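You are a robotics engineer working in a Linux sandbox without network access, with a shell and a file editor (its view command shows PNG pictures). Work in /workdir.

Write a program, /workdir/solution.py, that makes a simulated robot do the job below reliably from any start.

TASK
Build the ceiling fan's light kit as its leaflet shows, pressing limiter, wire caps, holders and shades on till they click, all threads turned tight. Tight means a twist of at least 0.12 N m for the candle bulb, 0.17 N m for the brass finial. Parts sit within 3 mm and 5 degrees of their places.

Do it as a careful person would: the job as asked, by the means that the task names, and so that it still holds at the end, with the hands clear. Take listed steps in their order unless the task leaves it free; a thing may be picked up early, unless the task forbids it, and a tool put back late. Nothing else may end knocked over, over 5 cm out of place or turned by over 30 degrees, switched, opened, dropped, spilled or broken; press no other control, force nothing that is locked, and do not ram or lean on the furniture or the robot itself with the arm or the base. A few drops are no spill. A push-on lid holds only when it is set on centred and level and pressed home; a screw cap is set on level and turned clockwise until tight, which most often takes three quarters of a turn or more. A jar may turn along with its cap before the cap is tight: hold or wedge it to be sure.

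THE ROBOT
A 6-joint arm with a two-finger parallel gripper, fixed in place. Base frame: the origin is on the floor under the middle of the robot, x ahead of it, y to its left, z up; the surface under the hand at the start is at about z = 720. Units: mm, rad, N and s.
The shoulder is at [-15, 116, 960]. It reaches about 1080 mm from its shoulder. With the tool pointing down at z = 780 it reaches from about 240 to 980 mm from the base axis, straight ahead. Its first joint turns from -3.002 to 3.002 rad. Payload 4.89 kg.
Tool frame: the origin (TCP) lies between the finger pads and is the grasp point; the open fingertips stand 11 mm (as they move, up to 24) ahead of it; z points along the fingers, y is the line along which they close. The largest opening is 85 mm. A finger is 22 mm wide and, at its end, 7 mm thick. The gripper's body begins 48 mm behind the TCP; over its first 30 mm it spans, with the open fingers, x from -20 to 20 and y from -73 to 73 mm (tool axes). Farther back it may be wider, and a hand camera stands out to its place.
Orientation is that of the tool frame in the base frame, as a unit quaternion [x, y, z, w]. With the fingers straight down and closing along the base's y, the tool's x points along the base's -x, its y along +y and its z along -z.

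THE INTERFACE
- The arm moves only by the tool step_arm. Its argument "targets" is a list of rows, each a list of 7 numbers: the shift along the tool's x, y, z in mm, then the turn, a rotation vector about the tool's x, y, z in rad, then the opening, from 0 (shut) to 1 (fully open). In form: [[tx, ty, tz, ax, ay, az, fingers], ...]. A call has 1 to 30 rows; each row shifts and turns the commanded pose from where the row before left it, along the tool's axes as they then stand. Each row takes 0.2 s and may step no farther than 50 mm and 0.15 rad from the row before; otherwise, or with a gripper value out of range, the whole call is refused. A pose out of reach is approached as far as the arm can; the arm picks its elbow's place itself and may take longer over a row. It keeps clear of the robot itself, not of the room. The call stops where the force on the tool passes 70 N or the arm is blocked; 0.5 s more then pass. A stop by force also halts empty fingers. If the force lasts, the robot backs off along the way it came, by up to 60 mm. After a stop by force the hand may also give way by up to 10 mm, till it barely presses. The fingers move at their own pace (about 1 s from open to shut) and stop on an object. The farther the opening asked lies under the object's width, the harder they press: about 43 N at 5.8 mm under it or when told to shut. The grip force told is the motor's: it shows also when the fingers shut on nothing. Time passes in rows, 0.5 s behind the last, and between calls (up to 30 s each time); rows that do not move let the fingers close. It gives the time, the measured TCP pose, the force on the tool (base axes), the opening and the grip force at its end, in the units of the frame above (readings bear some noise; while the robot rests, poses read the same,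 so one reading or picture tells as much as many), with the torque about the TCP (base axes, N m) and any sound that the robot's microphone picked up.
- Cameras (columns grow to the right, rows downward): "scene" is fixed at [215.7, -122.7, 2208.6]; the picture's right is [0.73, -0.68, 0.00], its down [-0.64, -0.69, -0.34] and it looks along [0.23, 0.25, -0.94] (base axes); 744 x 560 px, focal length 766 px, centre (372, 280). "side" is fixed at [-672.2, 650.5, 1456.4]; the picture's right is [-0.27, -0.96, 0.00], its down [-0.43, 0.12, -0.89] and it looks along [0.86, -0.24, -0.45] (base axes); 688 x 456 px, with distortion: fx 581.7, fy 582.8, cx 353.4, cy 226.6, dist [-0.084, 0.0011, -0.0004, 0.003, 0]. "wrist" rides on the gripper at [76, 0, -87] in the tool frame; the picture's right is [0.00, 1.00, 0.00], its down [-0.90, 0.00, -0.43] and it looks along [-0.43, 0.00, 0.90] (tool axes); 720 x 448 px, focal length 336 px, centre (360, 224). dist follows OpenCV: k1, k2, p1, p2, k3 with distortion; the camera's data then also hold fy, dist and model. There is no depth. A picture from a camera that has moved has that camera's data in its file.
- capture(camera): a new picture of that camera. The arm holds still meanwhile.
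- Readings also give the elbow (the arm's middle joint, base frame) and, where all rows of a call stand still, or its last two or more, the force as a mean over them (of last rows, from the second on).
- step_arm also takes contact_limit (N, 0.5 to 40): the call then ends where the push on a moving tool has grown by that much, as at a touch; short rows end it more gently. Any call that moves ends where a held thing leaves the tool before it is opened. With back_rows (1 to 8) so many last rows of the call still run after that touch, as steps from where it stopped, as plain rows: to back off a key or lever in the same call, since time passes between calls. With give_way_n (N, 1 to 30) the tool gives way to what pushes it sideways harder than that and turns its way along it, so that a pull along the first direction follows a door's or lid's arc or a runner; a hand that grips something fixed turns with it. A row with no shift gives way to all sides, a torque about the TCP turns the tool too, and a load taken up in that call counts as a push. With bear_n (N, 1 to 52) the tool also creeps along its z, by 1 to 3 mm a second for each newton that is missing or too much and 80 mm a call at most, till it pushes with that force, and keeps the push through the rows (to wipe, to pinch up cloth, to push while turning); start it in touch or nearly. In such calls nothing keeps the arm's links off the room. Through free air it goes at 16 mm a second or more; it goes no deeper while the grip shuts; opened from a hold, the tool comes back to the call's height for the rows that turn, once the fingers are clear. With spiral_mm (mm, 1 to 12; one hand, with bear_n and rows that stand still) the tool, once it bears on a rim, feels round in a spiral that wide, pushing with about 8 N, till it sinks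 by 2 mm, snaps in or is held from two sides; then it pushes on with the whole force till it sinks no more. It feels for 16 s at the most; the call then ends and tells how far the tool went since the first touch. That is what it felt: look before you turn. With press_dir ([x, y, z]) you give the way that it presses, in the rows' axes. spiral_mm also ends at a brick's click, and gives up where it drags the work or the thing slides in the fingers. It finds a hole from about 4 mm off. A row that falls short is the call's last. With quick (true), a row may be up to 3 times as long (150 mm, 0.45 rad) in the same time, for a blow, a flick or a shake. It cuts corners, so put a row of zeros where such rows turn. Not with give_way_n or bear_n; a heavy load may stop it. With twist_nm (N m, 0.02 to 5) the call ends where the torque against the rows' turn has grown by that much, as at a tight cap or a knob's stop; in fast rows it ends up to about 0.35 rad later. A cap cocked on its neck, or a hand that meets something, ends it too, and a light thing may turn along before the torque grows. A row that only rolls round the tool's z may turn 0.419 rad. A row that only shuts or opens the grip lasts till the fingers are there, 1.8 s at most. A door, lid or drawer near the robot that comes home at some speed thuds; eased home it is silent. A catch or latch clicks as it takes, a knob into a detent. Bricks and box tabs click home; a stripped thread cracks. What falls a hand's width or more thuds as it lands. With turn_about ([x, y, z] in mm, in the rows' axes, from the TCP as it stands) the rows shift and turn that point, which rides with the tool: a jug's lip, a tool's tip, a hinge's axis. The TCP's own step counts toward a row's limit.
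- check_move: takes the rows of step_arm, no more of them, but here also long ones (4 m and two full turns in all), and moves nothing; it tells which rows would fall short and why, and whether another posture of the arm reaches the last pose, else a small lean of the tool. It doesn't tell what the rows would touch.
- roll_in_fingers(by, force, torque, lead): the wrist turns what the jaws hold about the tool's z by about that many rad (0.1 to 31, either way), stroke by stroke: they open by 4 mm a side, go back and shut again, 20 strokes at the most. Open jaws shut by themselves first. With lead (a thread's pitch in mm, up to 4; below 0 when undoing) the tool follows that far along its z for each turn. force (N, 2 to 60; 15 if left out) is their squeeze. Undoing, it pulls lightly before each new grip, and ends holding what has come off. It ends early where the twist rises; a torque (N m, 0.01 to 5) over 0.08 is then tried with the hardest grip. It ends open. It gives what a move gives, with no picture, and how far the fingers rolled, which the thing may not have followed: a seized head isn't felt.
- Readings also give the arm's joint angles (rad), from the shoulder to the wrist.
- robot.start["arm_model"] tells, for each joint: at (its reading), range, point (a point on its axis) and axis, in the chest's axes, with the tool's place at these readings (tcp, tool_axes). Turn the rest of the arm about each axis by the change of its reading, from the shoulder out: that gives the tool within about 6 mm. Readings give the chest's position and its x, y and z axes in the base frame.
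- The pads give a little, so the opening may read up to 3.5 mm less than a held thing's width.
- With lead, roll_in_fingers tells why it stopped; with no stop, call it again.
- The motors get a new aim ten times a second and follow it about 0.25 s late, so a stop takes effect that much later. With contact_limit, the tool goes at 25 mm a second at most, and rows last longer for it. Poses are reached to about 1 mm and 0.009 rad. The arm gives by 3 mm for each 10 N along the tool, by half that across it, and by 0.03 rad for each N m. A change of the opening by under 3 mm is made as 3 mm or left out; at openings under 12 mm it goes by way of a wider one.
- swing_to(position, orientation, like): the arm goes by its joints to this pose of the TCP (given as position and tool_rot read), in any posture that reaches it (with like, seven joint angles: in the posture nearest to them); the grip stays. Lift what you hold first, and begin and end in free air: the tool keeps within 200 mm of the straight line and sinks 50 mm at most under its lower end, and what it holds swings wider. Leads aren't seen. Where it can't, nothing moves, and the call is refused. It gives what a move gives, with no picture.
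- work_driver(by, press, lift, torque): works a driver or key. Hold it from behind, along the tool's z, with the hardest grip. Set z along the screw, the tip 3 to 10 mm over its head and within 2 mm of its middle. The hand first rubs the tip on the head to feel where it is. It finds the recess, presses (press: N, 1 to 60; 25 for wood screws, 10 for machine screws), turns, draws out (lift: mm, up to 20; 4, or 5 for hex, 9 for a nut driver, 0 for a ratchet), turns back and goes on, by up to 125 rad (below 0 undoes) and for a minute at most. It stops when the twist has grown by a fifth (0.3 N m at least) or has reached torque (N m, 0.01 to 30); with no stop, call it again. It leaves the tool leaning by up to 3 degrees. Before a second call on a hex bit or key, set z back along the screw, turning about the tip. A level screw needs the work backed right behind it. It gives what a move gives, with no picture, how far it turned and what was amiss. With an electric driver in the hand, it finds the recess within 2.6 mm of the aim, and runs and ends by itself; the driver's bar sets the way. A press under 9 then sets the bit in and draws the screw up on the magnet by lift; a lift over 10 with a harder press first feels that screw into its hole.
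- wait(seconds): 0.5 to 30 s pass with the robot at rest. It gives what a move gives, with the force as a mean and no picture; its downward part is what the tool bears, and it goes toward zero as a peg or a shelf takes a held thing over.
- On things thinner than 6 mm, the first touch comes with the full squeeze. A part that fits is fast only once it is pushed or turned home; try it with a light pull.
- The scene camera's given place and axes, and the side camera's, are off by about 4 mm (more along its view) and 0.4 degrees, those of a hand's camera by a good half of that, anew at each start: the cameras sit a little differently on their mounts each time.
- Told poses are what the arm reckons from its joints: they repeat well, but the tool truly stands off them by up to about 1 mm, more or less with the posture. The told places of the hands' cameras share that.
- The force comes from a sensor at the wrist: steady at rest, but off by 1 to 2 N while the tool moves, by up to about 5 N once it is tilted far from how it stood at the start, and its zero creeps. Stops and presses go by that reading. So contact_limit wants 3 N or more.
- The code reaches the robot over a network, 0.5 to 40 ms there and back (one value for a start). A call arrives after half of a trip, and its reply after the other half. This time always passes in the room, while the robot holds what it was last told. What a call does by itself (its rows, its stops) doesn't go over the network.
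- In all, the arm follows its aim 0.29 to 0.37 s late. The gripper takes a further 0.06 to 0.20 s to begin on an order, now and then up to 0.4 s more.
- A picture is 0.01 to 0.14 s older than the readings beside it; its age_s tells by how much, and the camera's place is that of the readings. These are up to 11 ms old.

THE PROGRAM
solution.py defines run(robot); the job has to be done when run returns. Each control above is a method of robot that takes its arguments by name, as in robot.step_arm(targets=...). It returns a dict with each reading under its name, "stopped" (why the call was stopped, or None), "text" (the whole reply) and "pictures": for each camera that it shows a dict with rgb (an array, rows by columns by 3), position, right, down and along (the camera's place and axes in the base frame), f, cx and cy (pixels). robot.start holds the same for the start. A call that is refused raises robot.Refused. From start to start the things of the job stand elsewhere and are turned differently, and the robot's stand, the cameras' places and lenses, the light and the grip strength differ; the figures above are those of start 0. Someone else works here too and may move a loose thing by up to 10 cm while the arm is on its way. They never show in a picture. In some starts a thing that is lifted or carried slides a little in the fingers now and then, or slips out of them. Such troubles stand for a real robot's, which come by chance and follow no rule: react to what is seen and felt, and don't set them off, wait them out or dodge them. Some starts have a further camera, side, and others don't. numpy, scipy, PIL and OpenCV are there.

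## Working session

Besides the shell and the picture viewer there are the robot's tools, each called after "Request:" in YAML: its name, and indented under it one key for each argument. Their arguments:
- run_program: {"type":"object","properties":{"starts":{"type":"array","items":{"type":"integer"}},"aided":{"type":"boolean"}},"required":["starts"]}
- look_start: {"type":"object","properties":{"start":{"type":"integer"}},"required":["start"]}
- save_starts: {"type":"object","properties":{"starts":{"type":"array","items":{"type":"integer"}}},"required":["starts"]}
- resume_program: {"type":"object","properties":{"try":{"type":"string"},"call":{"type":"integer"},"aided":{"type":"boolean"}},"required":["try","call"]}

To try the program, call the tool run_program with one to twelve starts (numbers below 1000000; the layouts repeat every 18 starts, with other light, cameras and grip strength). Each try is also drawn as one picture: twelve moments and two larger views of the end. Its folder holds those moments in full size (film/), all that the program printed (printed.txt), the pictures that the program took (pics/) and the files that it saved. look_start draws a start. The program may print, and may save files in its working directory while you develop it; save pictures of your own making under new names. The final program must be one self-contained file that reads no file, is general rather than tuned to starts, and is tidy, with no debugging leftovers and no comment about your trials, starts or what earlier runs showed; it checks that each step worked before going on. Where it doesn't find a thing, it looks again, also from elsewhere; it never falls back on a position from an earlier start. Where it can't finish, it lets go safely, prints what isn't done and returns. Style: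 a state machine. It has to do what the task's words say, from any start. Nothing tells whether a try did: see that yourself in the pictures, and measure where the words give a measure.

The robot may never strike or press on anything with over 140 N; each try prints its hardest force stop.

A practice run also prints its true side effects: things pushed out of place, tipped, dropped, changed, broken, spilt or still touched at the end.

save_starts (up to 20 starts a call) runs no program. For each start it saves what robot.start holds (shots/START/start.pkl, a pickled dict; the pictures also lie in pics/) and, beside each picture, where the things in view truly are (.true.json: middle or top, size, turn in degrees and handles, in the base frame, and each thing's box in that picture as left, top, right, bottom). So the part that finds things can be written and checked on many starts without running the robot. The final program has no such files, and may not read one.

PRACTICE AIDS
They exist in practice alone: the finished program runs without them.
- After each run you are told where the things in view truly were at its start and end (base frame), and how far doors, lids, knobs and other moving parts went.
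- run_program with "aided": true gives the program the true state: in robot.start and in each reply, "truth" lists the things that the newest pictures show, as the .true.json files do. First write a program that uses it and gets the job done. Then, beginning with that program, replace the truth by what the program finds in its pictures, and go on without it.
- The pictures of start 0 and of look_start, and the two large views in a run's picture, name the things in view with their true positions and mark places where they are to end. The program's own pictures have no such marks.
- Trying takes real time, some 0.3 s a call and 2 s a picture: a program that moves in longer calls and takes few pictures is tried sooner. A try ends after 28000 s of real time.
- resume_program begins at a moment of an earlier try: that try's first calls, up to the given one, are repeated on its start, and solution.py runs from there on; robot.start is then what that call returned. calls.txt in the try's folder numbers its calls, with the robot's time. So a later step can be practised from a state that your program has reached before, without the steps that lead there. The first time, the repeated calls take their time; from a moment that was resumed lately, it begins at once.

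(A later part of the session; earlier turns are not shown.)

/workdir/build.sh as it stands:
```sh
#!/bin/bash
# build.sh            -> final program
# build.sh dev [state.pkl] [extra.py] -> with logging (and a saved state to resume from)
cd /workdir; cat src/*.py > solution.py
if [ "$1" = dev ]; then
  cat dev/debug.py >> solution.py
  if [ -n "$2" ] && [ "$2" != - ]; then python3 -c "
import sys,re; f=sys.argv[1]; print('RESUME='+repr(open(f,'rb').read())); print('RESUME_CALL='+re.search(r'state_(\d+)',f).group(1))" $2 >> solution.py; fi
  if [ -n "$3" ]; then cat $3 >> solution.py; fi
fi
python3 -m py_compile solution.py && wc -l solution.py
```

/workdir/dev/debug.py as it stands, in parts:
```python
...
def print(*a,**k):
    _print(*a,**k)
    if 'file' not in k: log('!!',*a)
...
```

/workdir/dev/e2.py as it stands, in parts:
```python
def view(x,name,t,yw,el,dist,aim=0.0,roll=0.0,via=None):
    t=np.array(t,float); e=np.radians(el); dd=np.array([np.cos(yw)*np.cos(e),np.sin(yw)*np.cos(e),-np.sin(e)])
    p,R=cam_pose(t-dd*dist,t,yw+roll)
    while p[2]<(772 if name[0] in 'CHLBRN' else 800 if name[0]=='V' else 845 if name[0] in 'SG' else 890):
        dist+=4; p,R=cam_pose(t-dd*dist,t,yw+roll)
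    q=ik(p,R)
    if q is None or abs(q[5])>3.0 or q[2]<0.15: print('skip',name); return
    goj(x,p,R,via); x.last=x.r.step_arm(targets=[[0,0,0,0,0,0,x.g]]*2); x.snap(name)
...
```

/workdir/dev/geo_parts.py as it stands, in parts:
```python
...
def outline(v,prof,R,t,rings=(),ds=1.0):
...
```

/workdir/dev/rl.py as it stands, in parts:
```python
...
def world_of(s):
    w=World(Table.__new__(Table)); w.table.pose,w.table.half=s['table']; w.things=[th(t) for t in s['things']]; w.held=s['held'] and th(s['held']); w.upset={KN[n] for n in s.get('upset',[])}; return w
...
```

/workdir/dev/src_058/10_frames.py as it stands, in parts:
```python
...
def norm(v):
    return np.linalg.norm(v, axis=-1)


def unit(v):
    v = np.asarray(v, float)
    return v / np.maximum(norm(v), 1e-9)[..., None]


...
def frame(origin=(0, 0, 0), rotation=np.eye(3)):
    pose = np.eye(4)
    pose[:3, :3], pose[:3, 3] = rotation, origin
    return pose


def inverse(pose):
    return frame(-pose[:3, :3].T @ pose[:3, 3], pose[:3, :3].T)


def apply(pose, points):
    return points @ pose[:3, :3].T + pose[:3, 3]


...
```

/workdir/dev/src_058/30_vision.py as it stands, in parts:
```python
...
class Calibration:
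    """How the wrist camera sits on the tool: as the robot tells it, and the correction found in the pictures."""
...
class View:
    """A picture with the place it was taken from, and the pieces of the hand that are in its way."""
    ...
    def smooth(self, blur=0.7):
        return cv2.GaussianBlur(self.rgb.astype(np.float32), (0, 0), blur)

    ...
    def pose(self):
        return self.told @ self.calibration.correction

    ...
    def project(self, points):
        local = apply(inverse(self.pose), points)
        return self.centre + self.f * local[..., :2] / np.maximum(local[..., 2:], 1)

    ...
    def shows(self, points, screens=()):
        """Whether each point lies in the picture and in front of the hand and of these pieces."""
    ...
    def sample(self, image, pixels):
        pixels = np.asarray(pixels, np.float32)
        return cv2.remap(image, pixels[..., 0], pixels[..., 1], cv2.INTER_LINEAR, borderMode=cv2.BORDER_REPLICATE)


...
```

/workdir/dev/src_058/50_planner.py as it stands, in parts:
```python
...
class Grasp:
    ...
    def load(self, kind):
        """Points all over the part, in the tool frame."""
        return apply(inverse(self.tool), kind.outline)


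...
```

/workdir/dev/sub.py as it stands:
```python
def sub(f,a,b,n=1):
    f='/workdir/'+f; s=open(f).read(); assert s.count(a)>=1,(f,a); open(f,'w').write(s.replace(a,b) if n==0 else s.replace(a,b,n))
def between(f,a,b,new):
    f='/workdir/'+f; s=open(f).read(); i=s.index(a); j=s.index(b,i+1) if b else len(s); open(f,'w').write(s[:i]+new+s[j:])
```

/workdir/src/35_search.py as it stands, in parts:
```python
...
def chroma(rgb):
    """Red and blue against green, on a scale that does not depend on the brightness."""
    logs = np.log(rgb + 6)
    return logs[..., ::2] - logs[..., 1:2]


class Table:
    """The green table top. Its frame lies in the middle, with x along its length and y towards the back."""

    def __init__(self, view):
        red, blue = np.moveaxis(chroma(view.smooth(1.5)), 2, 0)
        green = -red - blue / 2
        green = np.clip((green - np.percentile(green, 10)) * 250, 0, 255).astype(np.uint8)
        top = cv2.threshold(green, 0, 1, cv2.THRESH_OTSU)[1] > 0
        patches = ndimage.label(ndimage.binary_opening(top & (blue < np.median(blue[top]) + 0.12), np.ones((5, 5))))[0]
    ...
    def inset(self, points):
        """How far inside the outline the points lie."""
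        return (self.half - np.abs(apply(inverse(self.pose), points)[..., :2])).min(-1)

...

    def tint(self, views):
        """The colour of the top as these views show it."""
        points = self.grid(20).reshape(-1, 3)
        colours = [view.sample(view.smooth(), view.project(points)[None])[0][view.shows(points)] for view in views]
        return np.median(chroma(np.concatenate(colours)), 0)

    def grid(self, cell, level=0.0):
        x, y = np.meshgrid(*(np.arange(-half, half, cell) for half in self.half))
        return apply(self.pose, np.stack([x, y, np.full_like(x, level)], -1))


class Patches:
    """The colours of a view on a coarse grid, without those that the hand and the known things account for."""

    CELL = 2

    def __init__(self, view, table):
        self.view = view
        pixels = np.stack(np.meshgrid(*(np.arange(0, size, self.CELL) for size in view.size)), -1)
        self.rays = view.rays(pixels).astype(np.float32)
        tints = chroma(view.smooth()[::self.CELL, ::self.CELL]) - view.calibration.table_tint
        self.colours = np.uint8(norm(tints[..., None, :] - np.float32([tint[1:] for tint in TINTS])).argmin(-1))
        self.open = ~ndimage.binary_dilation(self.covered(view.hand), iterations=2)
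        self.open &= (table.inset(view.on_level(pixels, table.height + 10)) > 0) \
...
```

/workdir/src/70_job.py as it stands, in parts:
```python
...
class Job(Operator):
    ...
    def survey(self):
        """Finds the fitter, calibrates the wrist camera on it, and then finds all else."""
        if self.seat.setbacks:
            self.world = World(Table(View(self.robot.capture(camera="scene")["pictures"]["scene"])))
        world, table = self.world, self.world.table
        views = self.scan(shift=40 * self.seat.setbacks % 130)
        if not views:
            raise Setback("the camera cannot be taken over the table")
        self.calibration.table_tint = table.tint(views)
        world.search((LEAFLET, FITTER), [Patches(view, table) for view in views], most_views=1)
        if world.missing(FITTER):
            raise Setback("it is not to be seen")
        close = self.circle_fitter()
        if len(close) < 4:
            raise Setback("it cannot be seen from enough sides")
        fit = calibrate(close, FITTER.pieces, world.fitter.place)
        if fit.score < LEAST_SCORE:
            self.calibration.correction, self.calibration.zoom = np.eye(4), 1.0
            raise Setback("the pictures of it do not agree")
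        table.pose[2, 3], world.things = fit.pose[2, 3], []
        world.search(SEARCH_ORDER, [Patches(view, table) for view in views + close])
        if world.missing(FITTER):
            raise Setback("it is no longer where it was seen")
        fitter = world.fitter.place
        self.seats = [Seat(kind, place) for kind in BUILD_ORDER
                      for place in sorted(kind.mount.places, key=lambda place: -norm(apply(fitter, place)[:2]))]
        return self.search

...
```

```bash
cd /workdir; cat > /tmp/e.py <<'E'
exec(open('dev/sub.py').read())
f='src/35_search.py'
between(f,'    def tint(self, views):','class Patches:','''    def tint(self, views):
        """The colour of the top as these views show it."""
        points = self.grid(20).reshape(-1, 3)
        return np.median(np.concatenate([tints_at(view, points)[view.shows(points)] for view in views]), 0)

    def widen(self, views, tint):
        """Takes in what these views show of the top beyond its outline."""
        grid = self.grid(15, beyond=400)
        points = grid.reshape(-1, 3)
        green = np.any([(norm(tints_at(view, points) - tint) < 0.07) & (unit(view.eye - points)[:, 2] > 0.5)
                        & view.shows(points) for view in views], 0).reshape(grid.shape[:2])
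        green = ndimage.binary_erosion(green, np.ones((3, 3)))
        green = ndimage.binary_propagation(green & (self.inset(grid) > 0), mask=green)
        corners = np.vstack([apply(inverse(self.pose), grid[green])[:, :2], self.half, -self.half])
        self.pose = self.pose @ frame((*(corners.min(0) + corners.max(0)) / 2, 0))
        self.half = np.ptp(corners, axis=0) / 2

    def grid(self, cell, level=0.0, beyond=0.0):
        x, y = np.meshgrid(*(np.arange(-half, half, cell) for half in self.half + beyond))
        return apply(self.pose, np.stack([x, y, np.full_like(x, level)], -1))


'''.replace('corners','spots'))
sub(f,'''class Table:''','''def tints_at(view, points):
    return chroma(view.sample(view.smooth(), view.project(points)[None])[0])


class Table:''')
sub('src/70_job.py','''        self.calibration.table_tint = table.tint(views)
''','''        self.calibration.table_tint = table.tint(views)
        table.widen(views, self.calibration.table_tint)
''')
E
python3 /tmp/e.py; sed -n '/def sample/,/def on_level/p' src/30_vision.py | head -30
cat > dev/t67.py <<'E'
# widening a cut table outline from logged scans
exec(open('/workdir/dev/rl.py').read())
np.set_printoptions(precision=0,suppress=True,linewidth=200); R=[]
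for run in sys.argv[1:]:
    run=run.split('/')[-1]; V=[]
    if not glob.glob(f'/workdir/runs/{run}/d/012.pkl'): continue
    for k in range(1,12):
        d=pickle.load(open(f'/workdir/runs/{run}/d/{k:03d}.pkl','rb')); s=d['state']
        if s['things']: break
        cal=Calibration(); vars(cal).update(s['cal']); p=dict(d['pic']); p['rgb']=cv2.imdecode(p['rgb'],-1); V.append(View(p,cal,d['opening'])); w=world_of(s)
    t=w.table; P,H=t.pose.copy(),t.half.copy(); tint=t.tint(V); row=[]
    for cut in (0,200):
        t.pose,t.half=P.copy(),H-(cut,cut/2); t.widen(V,tint); c=apply(inverse(P),t.pose[:3,3])[:2]; row+=[*(t.half-c-H),*(t.half+c-H)]
    R.append(row)
    if max(row)>15: print(run,np.array(row),H)
print(len(R)); print(np.percentile(R,[0,10,50,90,100],0))
E
python3 dev/t67.py runs/05[578]_start* runs/04[5689]_start*
```

```text
    def sample(self, image, pixels):
        pixels = np.asarray(pixels, np.float32)
        return cv2.remap(image, pixels[..., 0], pixels[..., 1], cv2.INTER_LINEAR, borderMode=cv2.BORDER_REPLICATE)


class Trace:
    """The edges of a model that one view shows, as points and tangents in the model's frame."""

    def __init__(self, view, pieces, pose, screens=(), spacing=3.5):
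        self.view = view
        points, tangents = [], []
        for piece in pieces:
            if piece.traced:
                eye = apply(inverse(pose @ piece.pose), view.eye)
                on_piece, along = piece.shape.edges(eye, spacing * norm(eye - piece.shape.centre) / view.f)
                points.append(apply(piece.pose, on_piece))
                tangents.append(along @ piece.pose[:3, :3].T)
        points, tangents = np.concatenate(points), np.concatenate(tangents)
        seen = view.shows(apply(pose, points), placed(pieces, pose) + list(screens))
        self.points, self.tangents = points[seen], tangents[seen]

    def __len__(self):
        return len(self.points)

    def drawn(self, pose):
        """The pixels of the points and the normals of the edges there."""
        pixels = self.view.project(apply(pose, self.points))
        along = unit(self.view.project(apply(pose, self.points + 0.1 * self.tangents)) - pixels)
        return pixels, along[:, ::-1] * (-1, 1)

058_start56 [ 70.   0.   0.   0.  65. -30. -17. -14.] [651. 359.]
045_start14 [  0.   0.   0.  61. -25. -30. -23.  56.] [699. 324.]
046_start32 [ 10.   0.   0.   0.  20. -15.  -9. -14.] [677. 359.]
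55
[[  0.  -0.  -0.  -0. -55. -45. -43. -48.]
 [  0.   0.   0.  -0. -40. -30. -37. -36.]
 [  0.   0.   0.   0. -25. -30. -24. -19.]
 [  0.   0.   0.   0. -10. -15. -13.  -7.]
 [ 70.   0.   0.  61.  65. -15.  -4.  56.]]
```

```bash
cd /workdir; ./build.sh dev; cp -r src dev/src_059
```

```text
2412 solution.py
```

Request:
run_program:
  starts: [59,500009,64,65,66,67,68,69]

```text
start 59: the program ran to its end; ended at 1760 s after 852 calls; force stops 0; side effects: none; picture: runs/062_start59/film.png
truly, at the start (base frame, mm): fan light fitter middle [548.0, 281.0, 791.0], turned 57.0 degrees; hub cover middle [809.0, 106.0, 747.0], turned -51.0 degrees; shade holder middle [378.0, 155.0, 730.0], turned -54.0 degrees; candle bulb middle [410.0, 72.0, 738.0], turned -133.0 degrees; glass shade middle [205.0, 598.0, 768.0], turned -128.0 degrees; shade holder middle [528.0, 10.0, 730.0], turned -72.0 degrees; candle bulb middle [732.0, 201.0, 738.0], turned 42.0 degrees; glass shade middle [363.0, 536.0, 768.0], turned 113.0 degrees; shade holder middle [597.0, -73.0, 730.0], turned 114.0 degrees; candle bulb middle [687.0, -142.0, 738.0], turned 63.0 degrees; glass shade middle [300.0, 322.0, 768.0], turned -42.0 degrees; shade holder middle [871.0, -48.0, 730.0], turned -129.0 degrees; candle bulb middle [754.0, -215.0, 738.0], turned -174.0 degrees; glass shade middle [179.0, 415.0, 768.0], turned -111.0 degrees; wire cap middle [415.0, 451.0, 727.0], turned 131.0 degrees; wire cap middle [438.0, 402.0, 727.0], turned -71.0 degrees
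truly, at the end (base frame, mm): fan light fitter middle [544.0, 283.0, 791.0], turned 53.0 degrees; hub cover middle [544.0, 282.0, 821.0], turned -32.0 degrees; shade holder middle [655.0, 298.0, 796.0], turned -104.0 degrees; candle bulb middle [433.0, 267.0, 848.0], turned -49.0 degrees; glass shade middle [433.0, 267.0, 838.0], turned 117.0 degrees; shade holder middle [529.0, 394.0, 796.0], turned -9.0 degrees; candle bulb middle [655.0, 298.0, 848.0], turned -30.0 degrees; glass shade middle [529.0, 394.0, 838.0], turned 130.0 degrees; shade holder middle [560.0, 172.0, 796.0], turned 131.0 degrees; candle bulb middle [529.0, 394.0, 848.0], turned -162.0 degrees; glass shade middle [655.0, 298.0, 838.0], turned -99.0 degrees; shade holder middle [433.0, 267.0, 796.0], turned 129.0 degrees; candle bulb middle [560.0, 172.0, 848.0], turned -124.0 degrees; glass shade middle [560.0, 172.0, 838.0], turned 40.0 degrees; wire cap middle [517.0, 278.0, 807.0], turned -107.0 degrees; wire cap middle [547.0, 255.0, 807.0], turned -87.0 degrees
The light kit is built.

start 500009: the program ran to its end; ended at 273 s after 174 calls; force stops 0; side effects: none; picture: runs/062_start500009/film.png
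truly, at the start (base frame, mm): fan light fitter middle [548.0, 281.0, 791.0], turned 57.0 degrees; hub cover middle [809.0, 106.0, 747.0], turned -51.0 degrees; shade holder middle [378.0, 155.0, 730.0], turned -54.0 degrees; candle bulb middle [410.0, 72.0, 738.0], turned -133.0 degrees; glass shade middle [205.0, 598.0, 768.0], turned -128.0 degrees; shade holder middle [528.0, 10.0, 730.0], turned -72.0 degrees; candle bulb middle [732.0, 201.0, 738.0], turned 42.0 degrees; glass shade middle [363.0, 536.0, 768.0], turned 113.0 degrees; shade holder middle [597.0, -73.0, 730.0], turned 114.0 degrees; candle bulb middle [687.0, -142.0, 738.0], turned 63.0 degrees; glass shade middle [300.0, 322.0, 768.0], turned -42.0 degrees; shade holder middle [871.0, -48.0, 730.0], turned -129.0 degrees; candle bulb middle [754.0, -215.0, 738.0], turned -174.0 degrees; glass shade middle [179.0, 415.0, 768.0], turned -111.0 degrees; wire cap middle [415.0, 451.0, 727.0], turned 131.0 degrees; wire cap middle [438.0, 402.0, 727.0], turned -71.0 degrees
truly, at the end (base frame, mm): fan light fitter middle [548.0, 282.0, 791.0], turned 57.0 degrees; hub cover middle [809.0, 106.0, 747.0], turned -51.0 degrees; shade holder middle [378.0, 155.0, 730.0], turned -54.0 degrees; candle bulb middle [410.0, 72.0, 738.0], turned -133.0 degrees; glass shade middle [205.0, 598.0, 768.0], turned -128.0 degrees; shade holder middle [528.0, 10.0, 730.0], turned -72.0 degrees; candle bulb middle [732.0, 201.0, 738.0], turned 42.0 degrees; glass shade middle [363.0, 536.0, 768.0], turned 113.0 degrees; shade holder middle [597.0, -73.0, 730.0], turned 114.0 degrees; candle bulb middle [687.0, -142.0, 738.0], turned 63.0 degrees; glass shade middle [300.0, 322.0, 768.0], turned -42.0 degrees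; shade holder middle [871.0, -48.0, 730.0], turned -129.0 degrees; candle bulb middle [754.0, -215.0, 738.0], turned -174.0 degrees; glass shade middle [179.0, 415.0, 768.0], turned -111.0 degrees; wire cap middle [553.0, 255.0, 807.0], turned -84.0 degrees; wire cap middle [532.0, 381.0, 727.0], turned -16.0 degrees
wire cap: the part slipped out of the fingers
wire cap: it did not click
wire cap: no wire cap can be taken
wire cap: no wire cap can be taken
wire cap: no wire cap can be taken
wire cap: no wire cap can be taken
wire cap: no wire cap can be taken
wire cap: no wire cap can be taken
wire cap: no wire cap can be taken
wire cap: no wire cap can be taken
wire cap: no wire cap can be taken
Not done: wire cap, cover, finial, holder, holder, holder, holder, bulb, bulb, bulb, bulb, shade, shade, shade, shade

start 64: the program ran to its end; ended at 1795 s after 898 calls; force stops 0; side effects: none; picture: runs/062_start64/film.png
truly, at the start (base frame, mm): fan light fitter middle [603.0, 123.0, 791.0], turned -131.0 degrees; hub cover middle [938.0, 25.0, 747.0], turned -48.0 degrees; shade holder middle [646.0, -52.0, 730.0], turned -131.0 degrees; candle bulb middle [922.0, -169.0, 738.0], turned -91.0 degrees; glass shade middle [242.0, 492.0, 768.0], turned -133.0 degrees; shade holder middle [704.0, -121.0, 730.0], turned -38.0 degrees; candle bulb middle [819.0, 175.0, 738.0], turned -171.0 degrees; glass shade middle [576.0, 391.0, 768.0], turned -142.0 degrees; shade holder middle [1000.0, -280.0, 730.0], turned -54.0 degrees; candle bulb middle [852.0, -279.0, 738.0], turned 44.0 degrees; glass shade middle [439.0, 221.0, 768.0], turned -50.0 degrees; shade holder middle [782.0, 72.0, 730.0], turned -90.0 degrees; candle bulb middle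 [776.0, -202.0, 738.0], turned -90.0 degrees; glass shade middle [318.0, 359.0, 768.0], turned -21.0 degrees; wire cap middle [334.0, 198.0, 727.0], turned -4.0 degrees; wire cap middle [665.0, 303.0, 727.0], turned 86.0 degrees
truly, at the end (base frame, mm): fan light fitter middle [601.0, 124.0, 791.0], turned -132.0 degrees; hub cover middle [601.0, 125.0, 821.0], turned -50.0 degrees; shade holder middle [713.0, 129.0, 796.0], turned 175.0 degrees; candle bulb middle [606.0, 12.0, 848.0], turned -106.0 degrees; glass shade middle [489.0, 119.0, 838.0], turned 98.0 degrees; shade holder middle [606.0, 12.0, 796.0], turned 143.0 degrees; candle bulb middle [596.0, 236.0, 848.0], turned 49.0 degrees; glass shade middle [596.0, 236.0, 838.0], turned -110.0 degrees; shade holder middle [489.0, 119.0, 796.0], turned -53.0 degrees; candle bulb middle [489.0, 119.0, 848.0], turned -78.0 degrees; glass shade middle [713.0, 129.0, 838.0], turned -134.0 degrees; shade holder middle [596.0, 236.0, 796.0], turned -78.0 degrees; candle bulb middle [713.0, 129.0, 848.0], turned 50.0 degrees; glass shade middle [606.0, 12.0, 838.0], turned 110.0 degrees; wire cap middle [601.0, 152.0, 807.0], turned 58.0 degrees; wire cap middle [629.0, 126.0, 807.0], turned -86.0 degrees
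The light kit is built.

start 65: the program ran to its end; ended at 1032 s after 612 calls; force stops 0; side effects: none; picture: runs/062_start65/film.png
truly, at the start (base frame, mm): fan light fitter middle [559.0, 205.0, 791.0], turned -45.0 degrees; hub cover middle [826.0, 48.0, 747.0], turned -45.0 degrees; shade holder middle [493.0, 23.0, 730.0], turned -54.0 degrees; candle bulb middle [872.0, -96.0, 736.0], turned -7.0 degrees; glass shade middle [279.0, 651.0, 768.0], turned -114.0 degrees; shade holder middle [616.0, 6.0, 730.0], turned -50.0 degrees; candle bulb middle [659.0, 100.0, 736.0], turned 171.0 degrees; glass shade middle [505.0, 494.0, 768.0], turned -73.0 degrees; shade holder middle [649.0, -101.0, 730.0], turned 54.0 degrees; candle bulb middle [972.0, 80.0, 738.0], turned 90.0 degrees; glass shade middle [409.0, 334.0, 768.0], turned -46.0 degrees; shade holder middle [881.0, -191.0, 730.0], turned -64.0 degrees; candle bulb middle [770.0, 211.0, 738.0], turned -138.0 degrees; glass shade middle [245.0, 442.0, 768.0], turned 62.0 degrees; wire cap middle [668.0, 353.0, 727.0], turned -84.0 degrees; wire cap middle [731.0, 268.0, 727.0], turned 97.0 degrees
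truly, at the end (base frame, mm): fan light fitter middle [558.0, 205.0, 791.0], turned -45.0 degrees; hub cover middle [559.0, 205.0, 821.0], turned -30.0 degrees; shade holder middle [493.0, 23.0, 730.0], turned -54.0 degrees; candle bulb middle [872.0, -96.0, 736.0], turned -7.0 degrees; glass shade middle [279.0, 651.0, 768.0], turned -114.0 degrees; shade holder middle [670.0, 206.0, 796.0], turned -103.0 degrees; candle bulb middle [659.0, 100.0, 736.0], turned 171.0 degrees; glass shade middle [505.0, 494.0, 768.0], turned -73.0 degrees; shade holder middle [558.0, 317.0, 796.0], turned 115.0 degrees; candle bulb middle [972.0, 80.0, 738.0], turned 90.0 degrees; glass shade middle [409.0, 334.0, 768.0], turned -46.0 degrees; shade holder middle [559.0, 93.0, 796.0], turned 149.0 degrees; candle bulb middle [770.0, 211.0, 738.0], turned -138.0 degrees; glass shade middle [245.0, 442.0, 768.0], turned 62.0 degrees; wire cap middle [531.0, 206.0, 807.0], turned 148.0 degrees; wire cap middle [558.0, 233.0, 807.0], turned 72.0 degrees
wire cap: the part slipped out of the fingers
holder: it is not to be seen
holder: it is not to be seen
Not done: holder, bulb, bulb, bulb, bulb, shade, shade, shade, shade

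start 66: the program ran to its end; ended at 784 s after 469 calls; force stops 0; side effects: none; picture: runs/062_start66/film.png
truly, at the start (base frame, mm): fan light fitter middle [594.0, 311.0, 791.0], turned -45.0 degrees; hub cover middle [909.0, 350.0, 747.0], turned -153.0 degrees; shade holder middle [630.0, 112.0, 730.0], turned -46.0 degrees; candle bulb middle [907.0, -78.0, 738.0], turned 95.0 degrees; glass shade middle [470.0, 744.0, 768.0], turned 131.0 degrees; shade holder middle [697.0, 25.0, 730.0], turned 48.0 degrees; candle bulb middle [698.0, 400.0, 738.0], turned -50.0 degrees; glass shade middle [487.0, 536.0, 768.0], turned -125.0 degrees; shade holder middle [794.0, -37.0, 730.0], turned -124.0 degrees; candle bulb middle [844.0, 259.0, 738.0], turned -32.0 degrees; glass shade middle [390.0, 366.0, 768.0], turned 156.0 degrees; shade holder middle [1055.0, 56.0, 730.0], turned -165.0 degrees; candle bulb middle [983.0, 198.0, 738.0], turned 139.0 degrees; glass shade middle [260.0, 675.0, 768.0], turned -53.0 degrees; wire cap middle [441.0, 458.0, 727.0], turned -41.0 degrees; wire cap middle [573.0, 138.0, 727.0], turned 118.0 degrees
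truly, at the end (base frame, mm): fan light fitter middle [594.0, 311.0, 791.0], turned -45.0 degrees; hub cover middle [674.0, 559.0, 749.0], turned 97.0 degrees; shade holder middle [630.0, 112.0, 730.0], turned -46.0 degrees; candle bulb middle [907.0, -78.0, 738.0], turned 95.0 degrees; glass shade middle [470.0, 744.0, 768.0], turned 131.0 degrees; shade holder middle [697.0, 25.0, 730.0], turned 48.0 degrees; candle bulb middle [758.0, 511.0, 736.0], turned 22.0 degrees; glass shade middle [487.0, 536.0, 768.0], turned -125.0 degrees; shade holder middle [794.0, -37.0, 730.0], turned -124.0 degrees; candle bulb middle [844.0, 259.0, 738.0], turned -32.0 degrees; glass shade middle [390.0, 366.0, 768.0], turned 156.0 degrees; shade holder middle [1055.0, 56.0, 730.0], turned -165.0 degrees; candle bulb middle [983.0, 198.0, 738.0], turned 139.0 degrees; glass shade middle [260.0, 675.0, 768.0], turned -53.0 degrees; wire cap middle [566.0, 312.0, 807.0], turned -153.0 degrees; wire cap middle [593.0, 339.0, 807.0], turned 86.0 degrees
cover: the part slipped out of the fingers
Not done: cover, finial, holder, holder, holder, holder, bulb, bulb, bulb, bulb, shade, shade, shade, shade

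start 67: the program ran to its end; ended at 2015 s after 961 calls; force stops 0; side effects: none; picture: runs/062_start67/film.png
truly, at the start (base frame, mm): fan light fitter middle [670.0, 200.0, 791.0], turned 124.0 degrees; hub cover middle [925.0, 14.0, 747.0], turned -44.0 degrees; shade holder middle [699.0, -36.0, 730.0], turned -55.0 degrees; candle bulb middle [886.0, 102.0, 736.0], turned 47.0 degrees; glass shade middle [486.0, 527.0, 768.0], turned -129.0 degrees; shade holder middle [744.0, -113.0, 730.0], turned -120.0 degrees; candle bulb middle [769.0, 14.0, 771.0], turned -88.0 degrees; glass shade middle [568.0, 409.0, 768.0], turned -33.0 degrees; shade holder middle [820.0, -170.0, 730.0], turned -175.0 degrees; candle bulb middle [1095.0, 78.0, 738.0], turned 113.0 degrees; glass shade middle [427.0, 237.0, 768.0], turned -48.0 degrees; shade holder middle [940.0, -239.0, 730.0], turned -77.0 degrees; candle bulb middle [972.0, 112.0, 738.0], turned -93.0 degrees; glass shade middle [305.0, 481.0, 768.0], turned -169.0 degrees; wire cap middle [828.0, 242.0, 727.0], turned -138.0 degrees; wire cap middle [446.0, 368.0, 727.0], turned -111.0 degrees
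truly, at the end (base frame, mm): fan light fitter middle [668.0, 202.0, 791.0], turned 121.0 degrees; hub cover middle [669.0, 201.0, 821.0], turned -29.0 degrees; shade holder middle [777.0, 174.0, 796.0], turned 113.0 degrees; candle bulb middle [640.0, 93.0, 848.0], turned -102.0 degrees; glass shade middle [640.0, 93.0, 838.0], turned 133.0 degrees; shade holder middle [696.0, 310.0, 796.0], turned 28.0 degrees; candle bulb middle [777.0, 174.0, 848.0], turned 86.0 degrees; glass shade middle [777.0, 174.0, 838.0], turned 28.0 degrees; shade holder middle [640.0, 93.0, 796.0], turned 17.0 degrees; candle bulb middle [560.0, 229.0, 848.0], turned -177.0 degrees; glass shade middle [696.0, 310.0, 838.0], turned -45.0 degrees; shade holder middle [560.0, 229.0, 796.0], turned -116.0 degrees; candle bulb middle [696.0, 310.0, 848.0], turned 61.0 degrees; glass shade middle [560.0, 229.0, 838.0], turned 55.0 degrees; wattage limiter middle [655.0, 223.0, 805.0], turned -59.0 degrees; brass finial middle [668.0, 202.0, 865.0], turned -159.0 degrees
wire cap: the part slipped out of the fingers
cover: the part slipped out of the fingers
The light kit is built.

start 68: the program ran to its end; ended at 1818 s after 890 calls; force stops 0; side effects: none; picture: runs/062_start68/film.png
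truly, at the start (base frame, mm): fan light fitter middle [703.0, 190.0, 791.0], turned 67.0 degrees; hub cover middle [897.0, -22.0, 747.0], turned -45.0 degrees; shade holder middle [558.0, 68.0, 730.0], turned -127.0 degrees; candle bulb middle [1021.0, 34.0, 738.0], turned 73.0 degrees; glass shade middle [401.0, 573.0, 768.0], turned -97.0 degrees; shade holder middle [1026.0, -102.0, 730.0], turned -80.0 degrees; candle bulb middle [792.0, -144.0, 738.0], turned 144.0 degrees; glass shade middle [522.0, 327.0, 768.0], turned 40.0 degrees; shade holder middle [945.0, -219.0, 730.0], turned -136.0 degrees; candle bulb middle [673.0, -93.0, 738.0], turned -111.0 degrees; glass shade middle [395.0, 231.0, 768.0], turned -35.0 degrees; shade holder middle [786.0, -203.0, 730.0], turned 144.0 degrees; candle bulb middle [879.0, -271.0, 738.0], turned -22.0 degrees; glass shade middle [247.0, 364.0, 768.0], turned 116.0 degrees; wire cap middle [626.0, 35.0, 727.0], turned -44.0 degrees; wire cap middle [585.0, -16.0, 727.0], turned -101.0 degrees
truly, at the end (base frame, mm): fan light fitter middle [704.0, 194.0, 791.0], turned 66.0 degrees; hub cover middle [705.0, 194.0, 821.0], turned -29.0 degrees; shade holder middle [809.0, 233.0, 796.0], turned 80.0 degrees; candle bulb middle [665.0, 298.0, 848.0], turned 99.0 degrees; glass shade middle [665.0, 298.0, 838.0], turned -85.0 degrees; shade holder middle [600.0, 154.0, 796.0], turned -72.0 degrees; candle bulb middle [744.0, 89.0, 848.0], turned -23.0 degrees; glass shade middle [809.0, 233.0, 838.0], turned -38.0 degrees; shade holder middle [665.0, 298.0, 796.0], turned 89.0 degrees; candle bulb middle [809.0, 233.0, 848.0], turned -131.0 degrees; glass shade middle [744.0, 89.0, 838.0], turned -51.0 degrees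; shade holder middle [744.0, 89.0, 796.0], turned 28.0 degrees; candle bulb middle [600.0, 154.0, 848.0], turned -178.0 degrees; glass shade middle [600.0, 154.0, 838.0], turned 165.0 degrees; wire cap middle [714.0, 168.0, 807.0], turned -53.0 degrees; wire cap middle [679.0, 183.0, 807.0], turned -145.0 degrees
The light kit is built.

start 69: the program ran to its end; ended at 1818 s after 895 calls; force stops 0; side effects: none; picture: runs/062_start69/film.png
truly, at the start (base frame, mm): fan light fitter middle [660.0, 220.0, 791.0], turned -47.0 degrees; hub cover middle [1030.0, -2.0, 747.0], turned -29.0 degrees; shade holder middle [529.0, 123.0, 730.0], turned 147.0 degrees; candle bulb middle [837.0, 153.0, 738.0], turned -14.0 degrees; glass shade middle [559.0, 512.0, 768.0], turned 139.0 degrees; shade holder middle [750.0, -60.0, 730.0], turned -45.0 degrees; candle bulb middle [996.0, -122.0, 738.0], turned 131.0 degrees; glass shade middle [462.0, 426.0, 768.0], turned -47.0 degrees; shade holder middle [854.0, -221.0, 730.0], turned 134.0 degrees; candle bulb middle [894.0, -118.0, 738.0], turned -158.0 degrees; glass shade middle [405.0, 251.0, 768.0], turned -178.0 degrees; shade holder middle [941.0, -182.0, 730.0], turned -148.0 degrees; candle bulb middle [975.0, 172.0, 738.0], turned -148.0 degrees; glass shade middle [255.0, 388.0, 768.0], turned 93.0 degrees; wire cap middle [638.0, 1.0, 727.0], turned -14.0 degrees; wire cap middle [806.0, 324.0, 727.0], turned 78.0 degrees
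truly, at the end (base frame, mm): fan light fitter middle [664.0, 221.0, 791.0], turned -49.0 degrees; hub cover middle [664.0, 221.0, 821.0], turned -20.0 degrees; shade holder middle [776.0, 214.0, 796.0], turned -59.0 degrees; candle bulb middle [657.0, 110.0, 848.0], turned -47.0 degrees; glass shade middle [657.0, 110.0, 838.0], turned -46.0 degrees; shade holder middle [671.0, 333.0, 796.0], turned 138.0 degrees; candle bulb middle [671.0, 333.0, 848.0], turned -180.0 degrees; glass shade middle [671.0, 333.0, 838.0], turned -41.0 degrees; shade holder middle [657.0, 110.0, 796.0], turned -41.0 degrees; candle bulb middle [552.0, 229.0, 848.0], turned -152.0 degrees; glass shade middle [776.0, 214.0, 838.0], turned -13.0 degrees; shade holder middle [552.0, 229.0, 796.0], turned 178.0 degrees; candle bulb middle [776.0, 214.0, 848.0], turned -70.0 degrees; glass shade middle [552.0, 229.0, 838.0], turned -8.0 degrees; wire cap middle [665.0, 249.0, 807.0], turned 47.0 degrees; wire cap middle [637.0, 224.0, 807.0], turned -113.0 degrees
The light kit is built.
```

```bash
cd /workdir && wc -l src/*.py && ls runs | tail -12
```

```text
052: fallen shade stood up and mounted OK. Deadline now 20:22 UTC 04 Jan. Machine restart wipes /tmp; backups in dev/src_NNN
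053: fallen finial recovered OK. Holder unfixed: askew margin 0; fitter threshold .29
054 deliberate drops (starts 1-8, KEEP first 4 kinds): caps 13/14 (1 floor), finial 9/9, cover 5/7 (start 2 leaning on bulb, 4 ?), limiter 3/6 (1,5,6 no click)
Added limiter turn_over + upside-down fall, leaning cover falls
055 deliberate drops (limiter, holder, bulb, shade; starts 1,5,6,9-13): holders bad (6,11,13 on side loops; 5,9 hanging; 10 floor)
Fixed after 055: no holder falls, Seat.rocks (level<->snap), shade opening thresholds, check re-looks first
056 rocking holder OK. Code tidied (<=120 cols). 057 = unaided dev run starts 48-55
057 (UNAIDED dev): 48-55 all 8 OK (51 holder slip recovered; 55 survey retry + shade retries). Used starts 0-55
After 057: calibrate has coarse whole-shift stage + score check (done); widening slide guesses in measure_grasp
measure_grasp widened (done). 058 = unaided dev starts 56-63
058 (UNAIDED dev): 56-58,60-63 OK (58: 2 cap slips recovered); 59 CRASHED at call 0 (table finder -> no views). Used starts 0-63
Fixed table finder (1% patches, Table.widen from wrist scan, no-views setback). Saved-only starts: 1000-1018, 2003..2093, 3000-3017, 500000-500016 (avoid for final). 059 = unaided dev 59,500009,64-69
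   221 src/10_frames.py
   170 src/20_shapes.py
   194 src/25_kit.py
   227 src/30_vision.py
   149 src/35_search.py
   222 src/40_world.py
   409 src/50_planner.py
   249 src/60_operator.py
   444 src/70_job.py
  2285 total
058_start60
058_start61
058_start62
058_start63
062_start500009
062_start59
062_start64
062_start65
062_start66
062_start67
062_start68
062_start69
```

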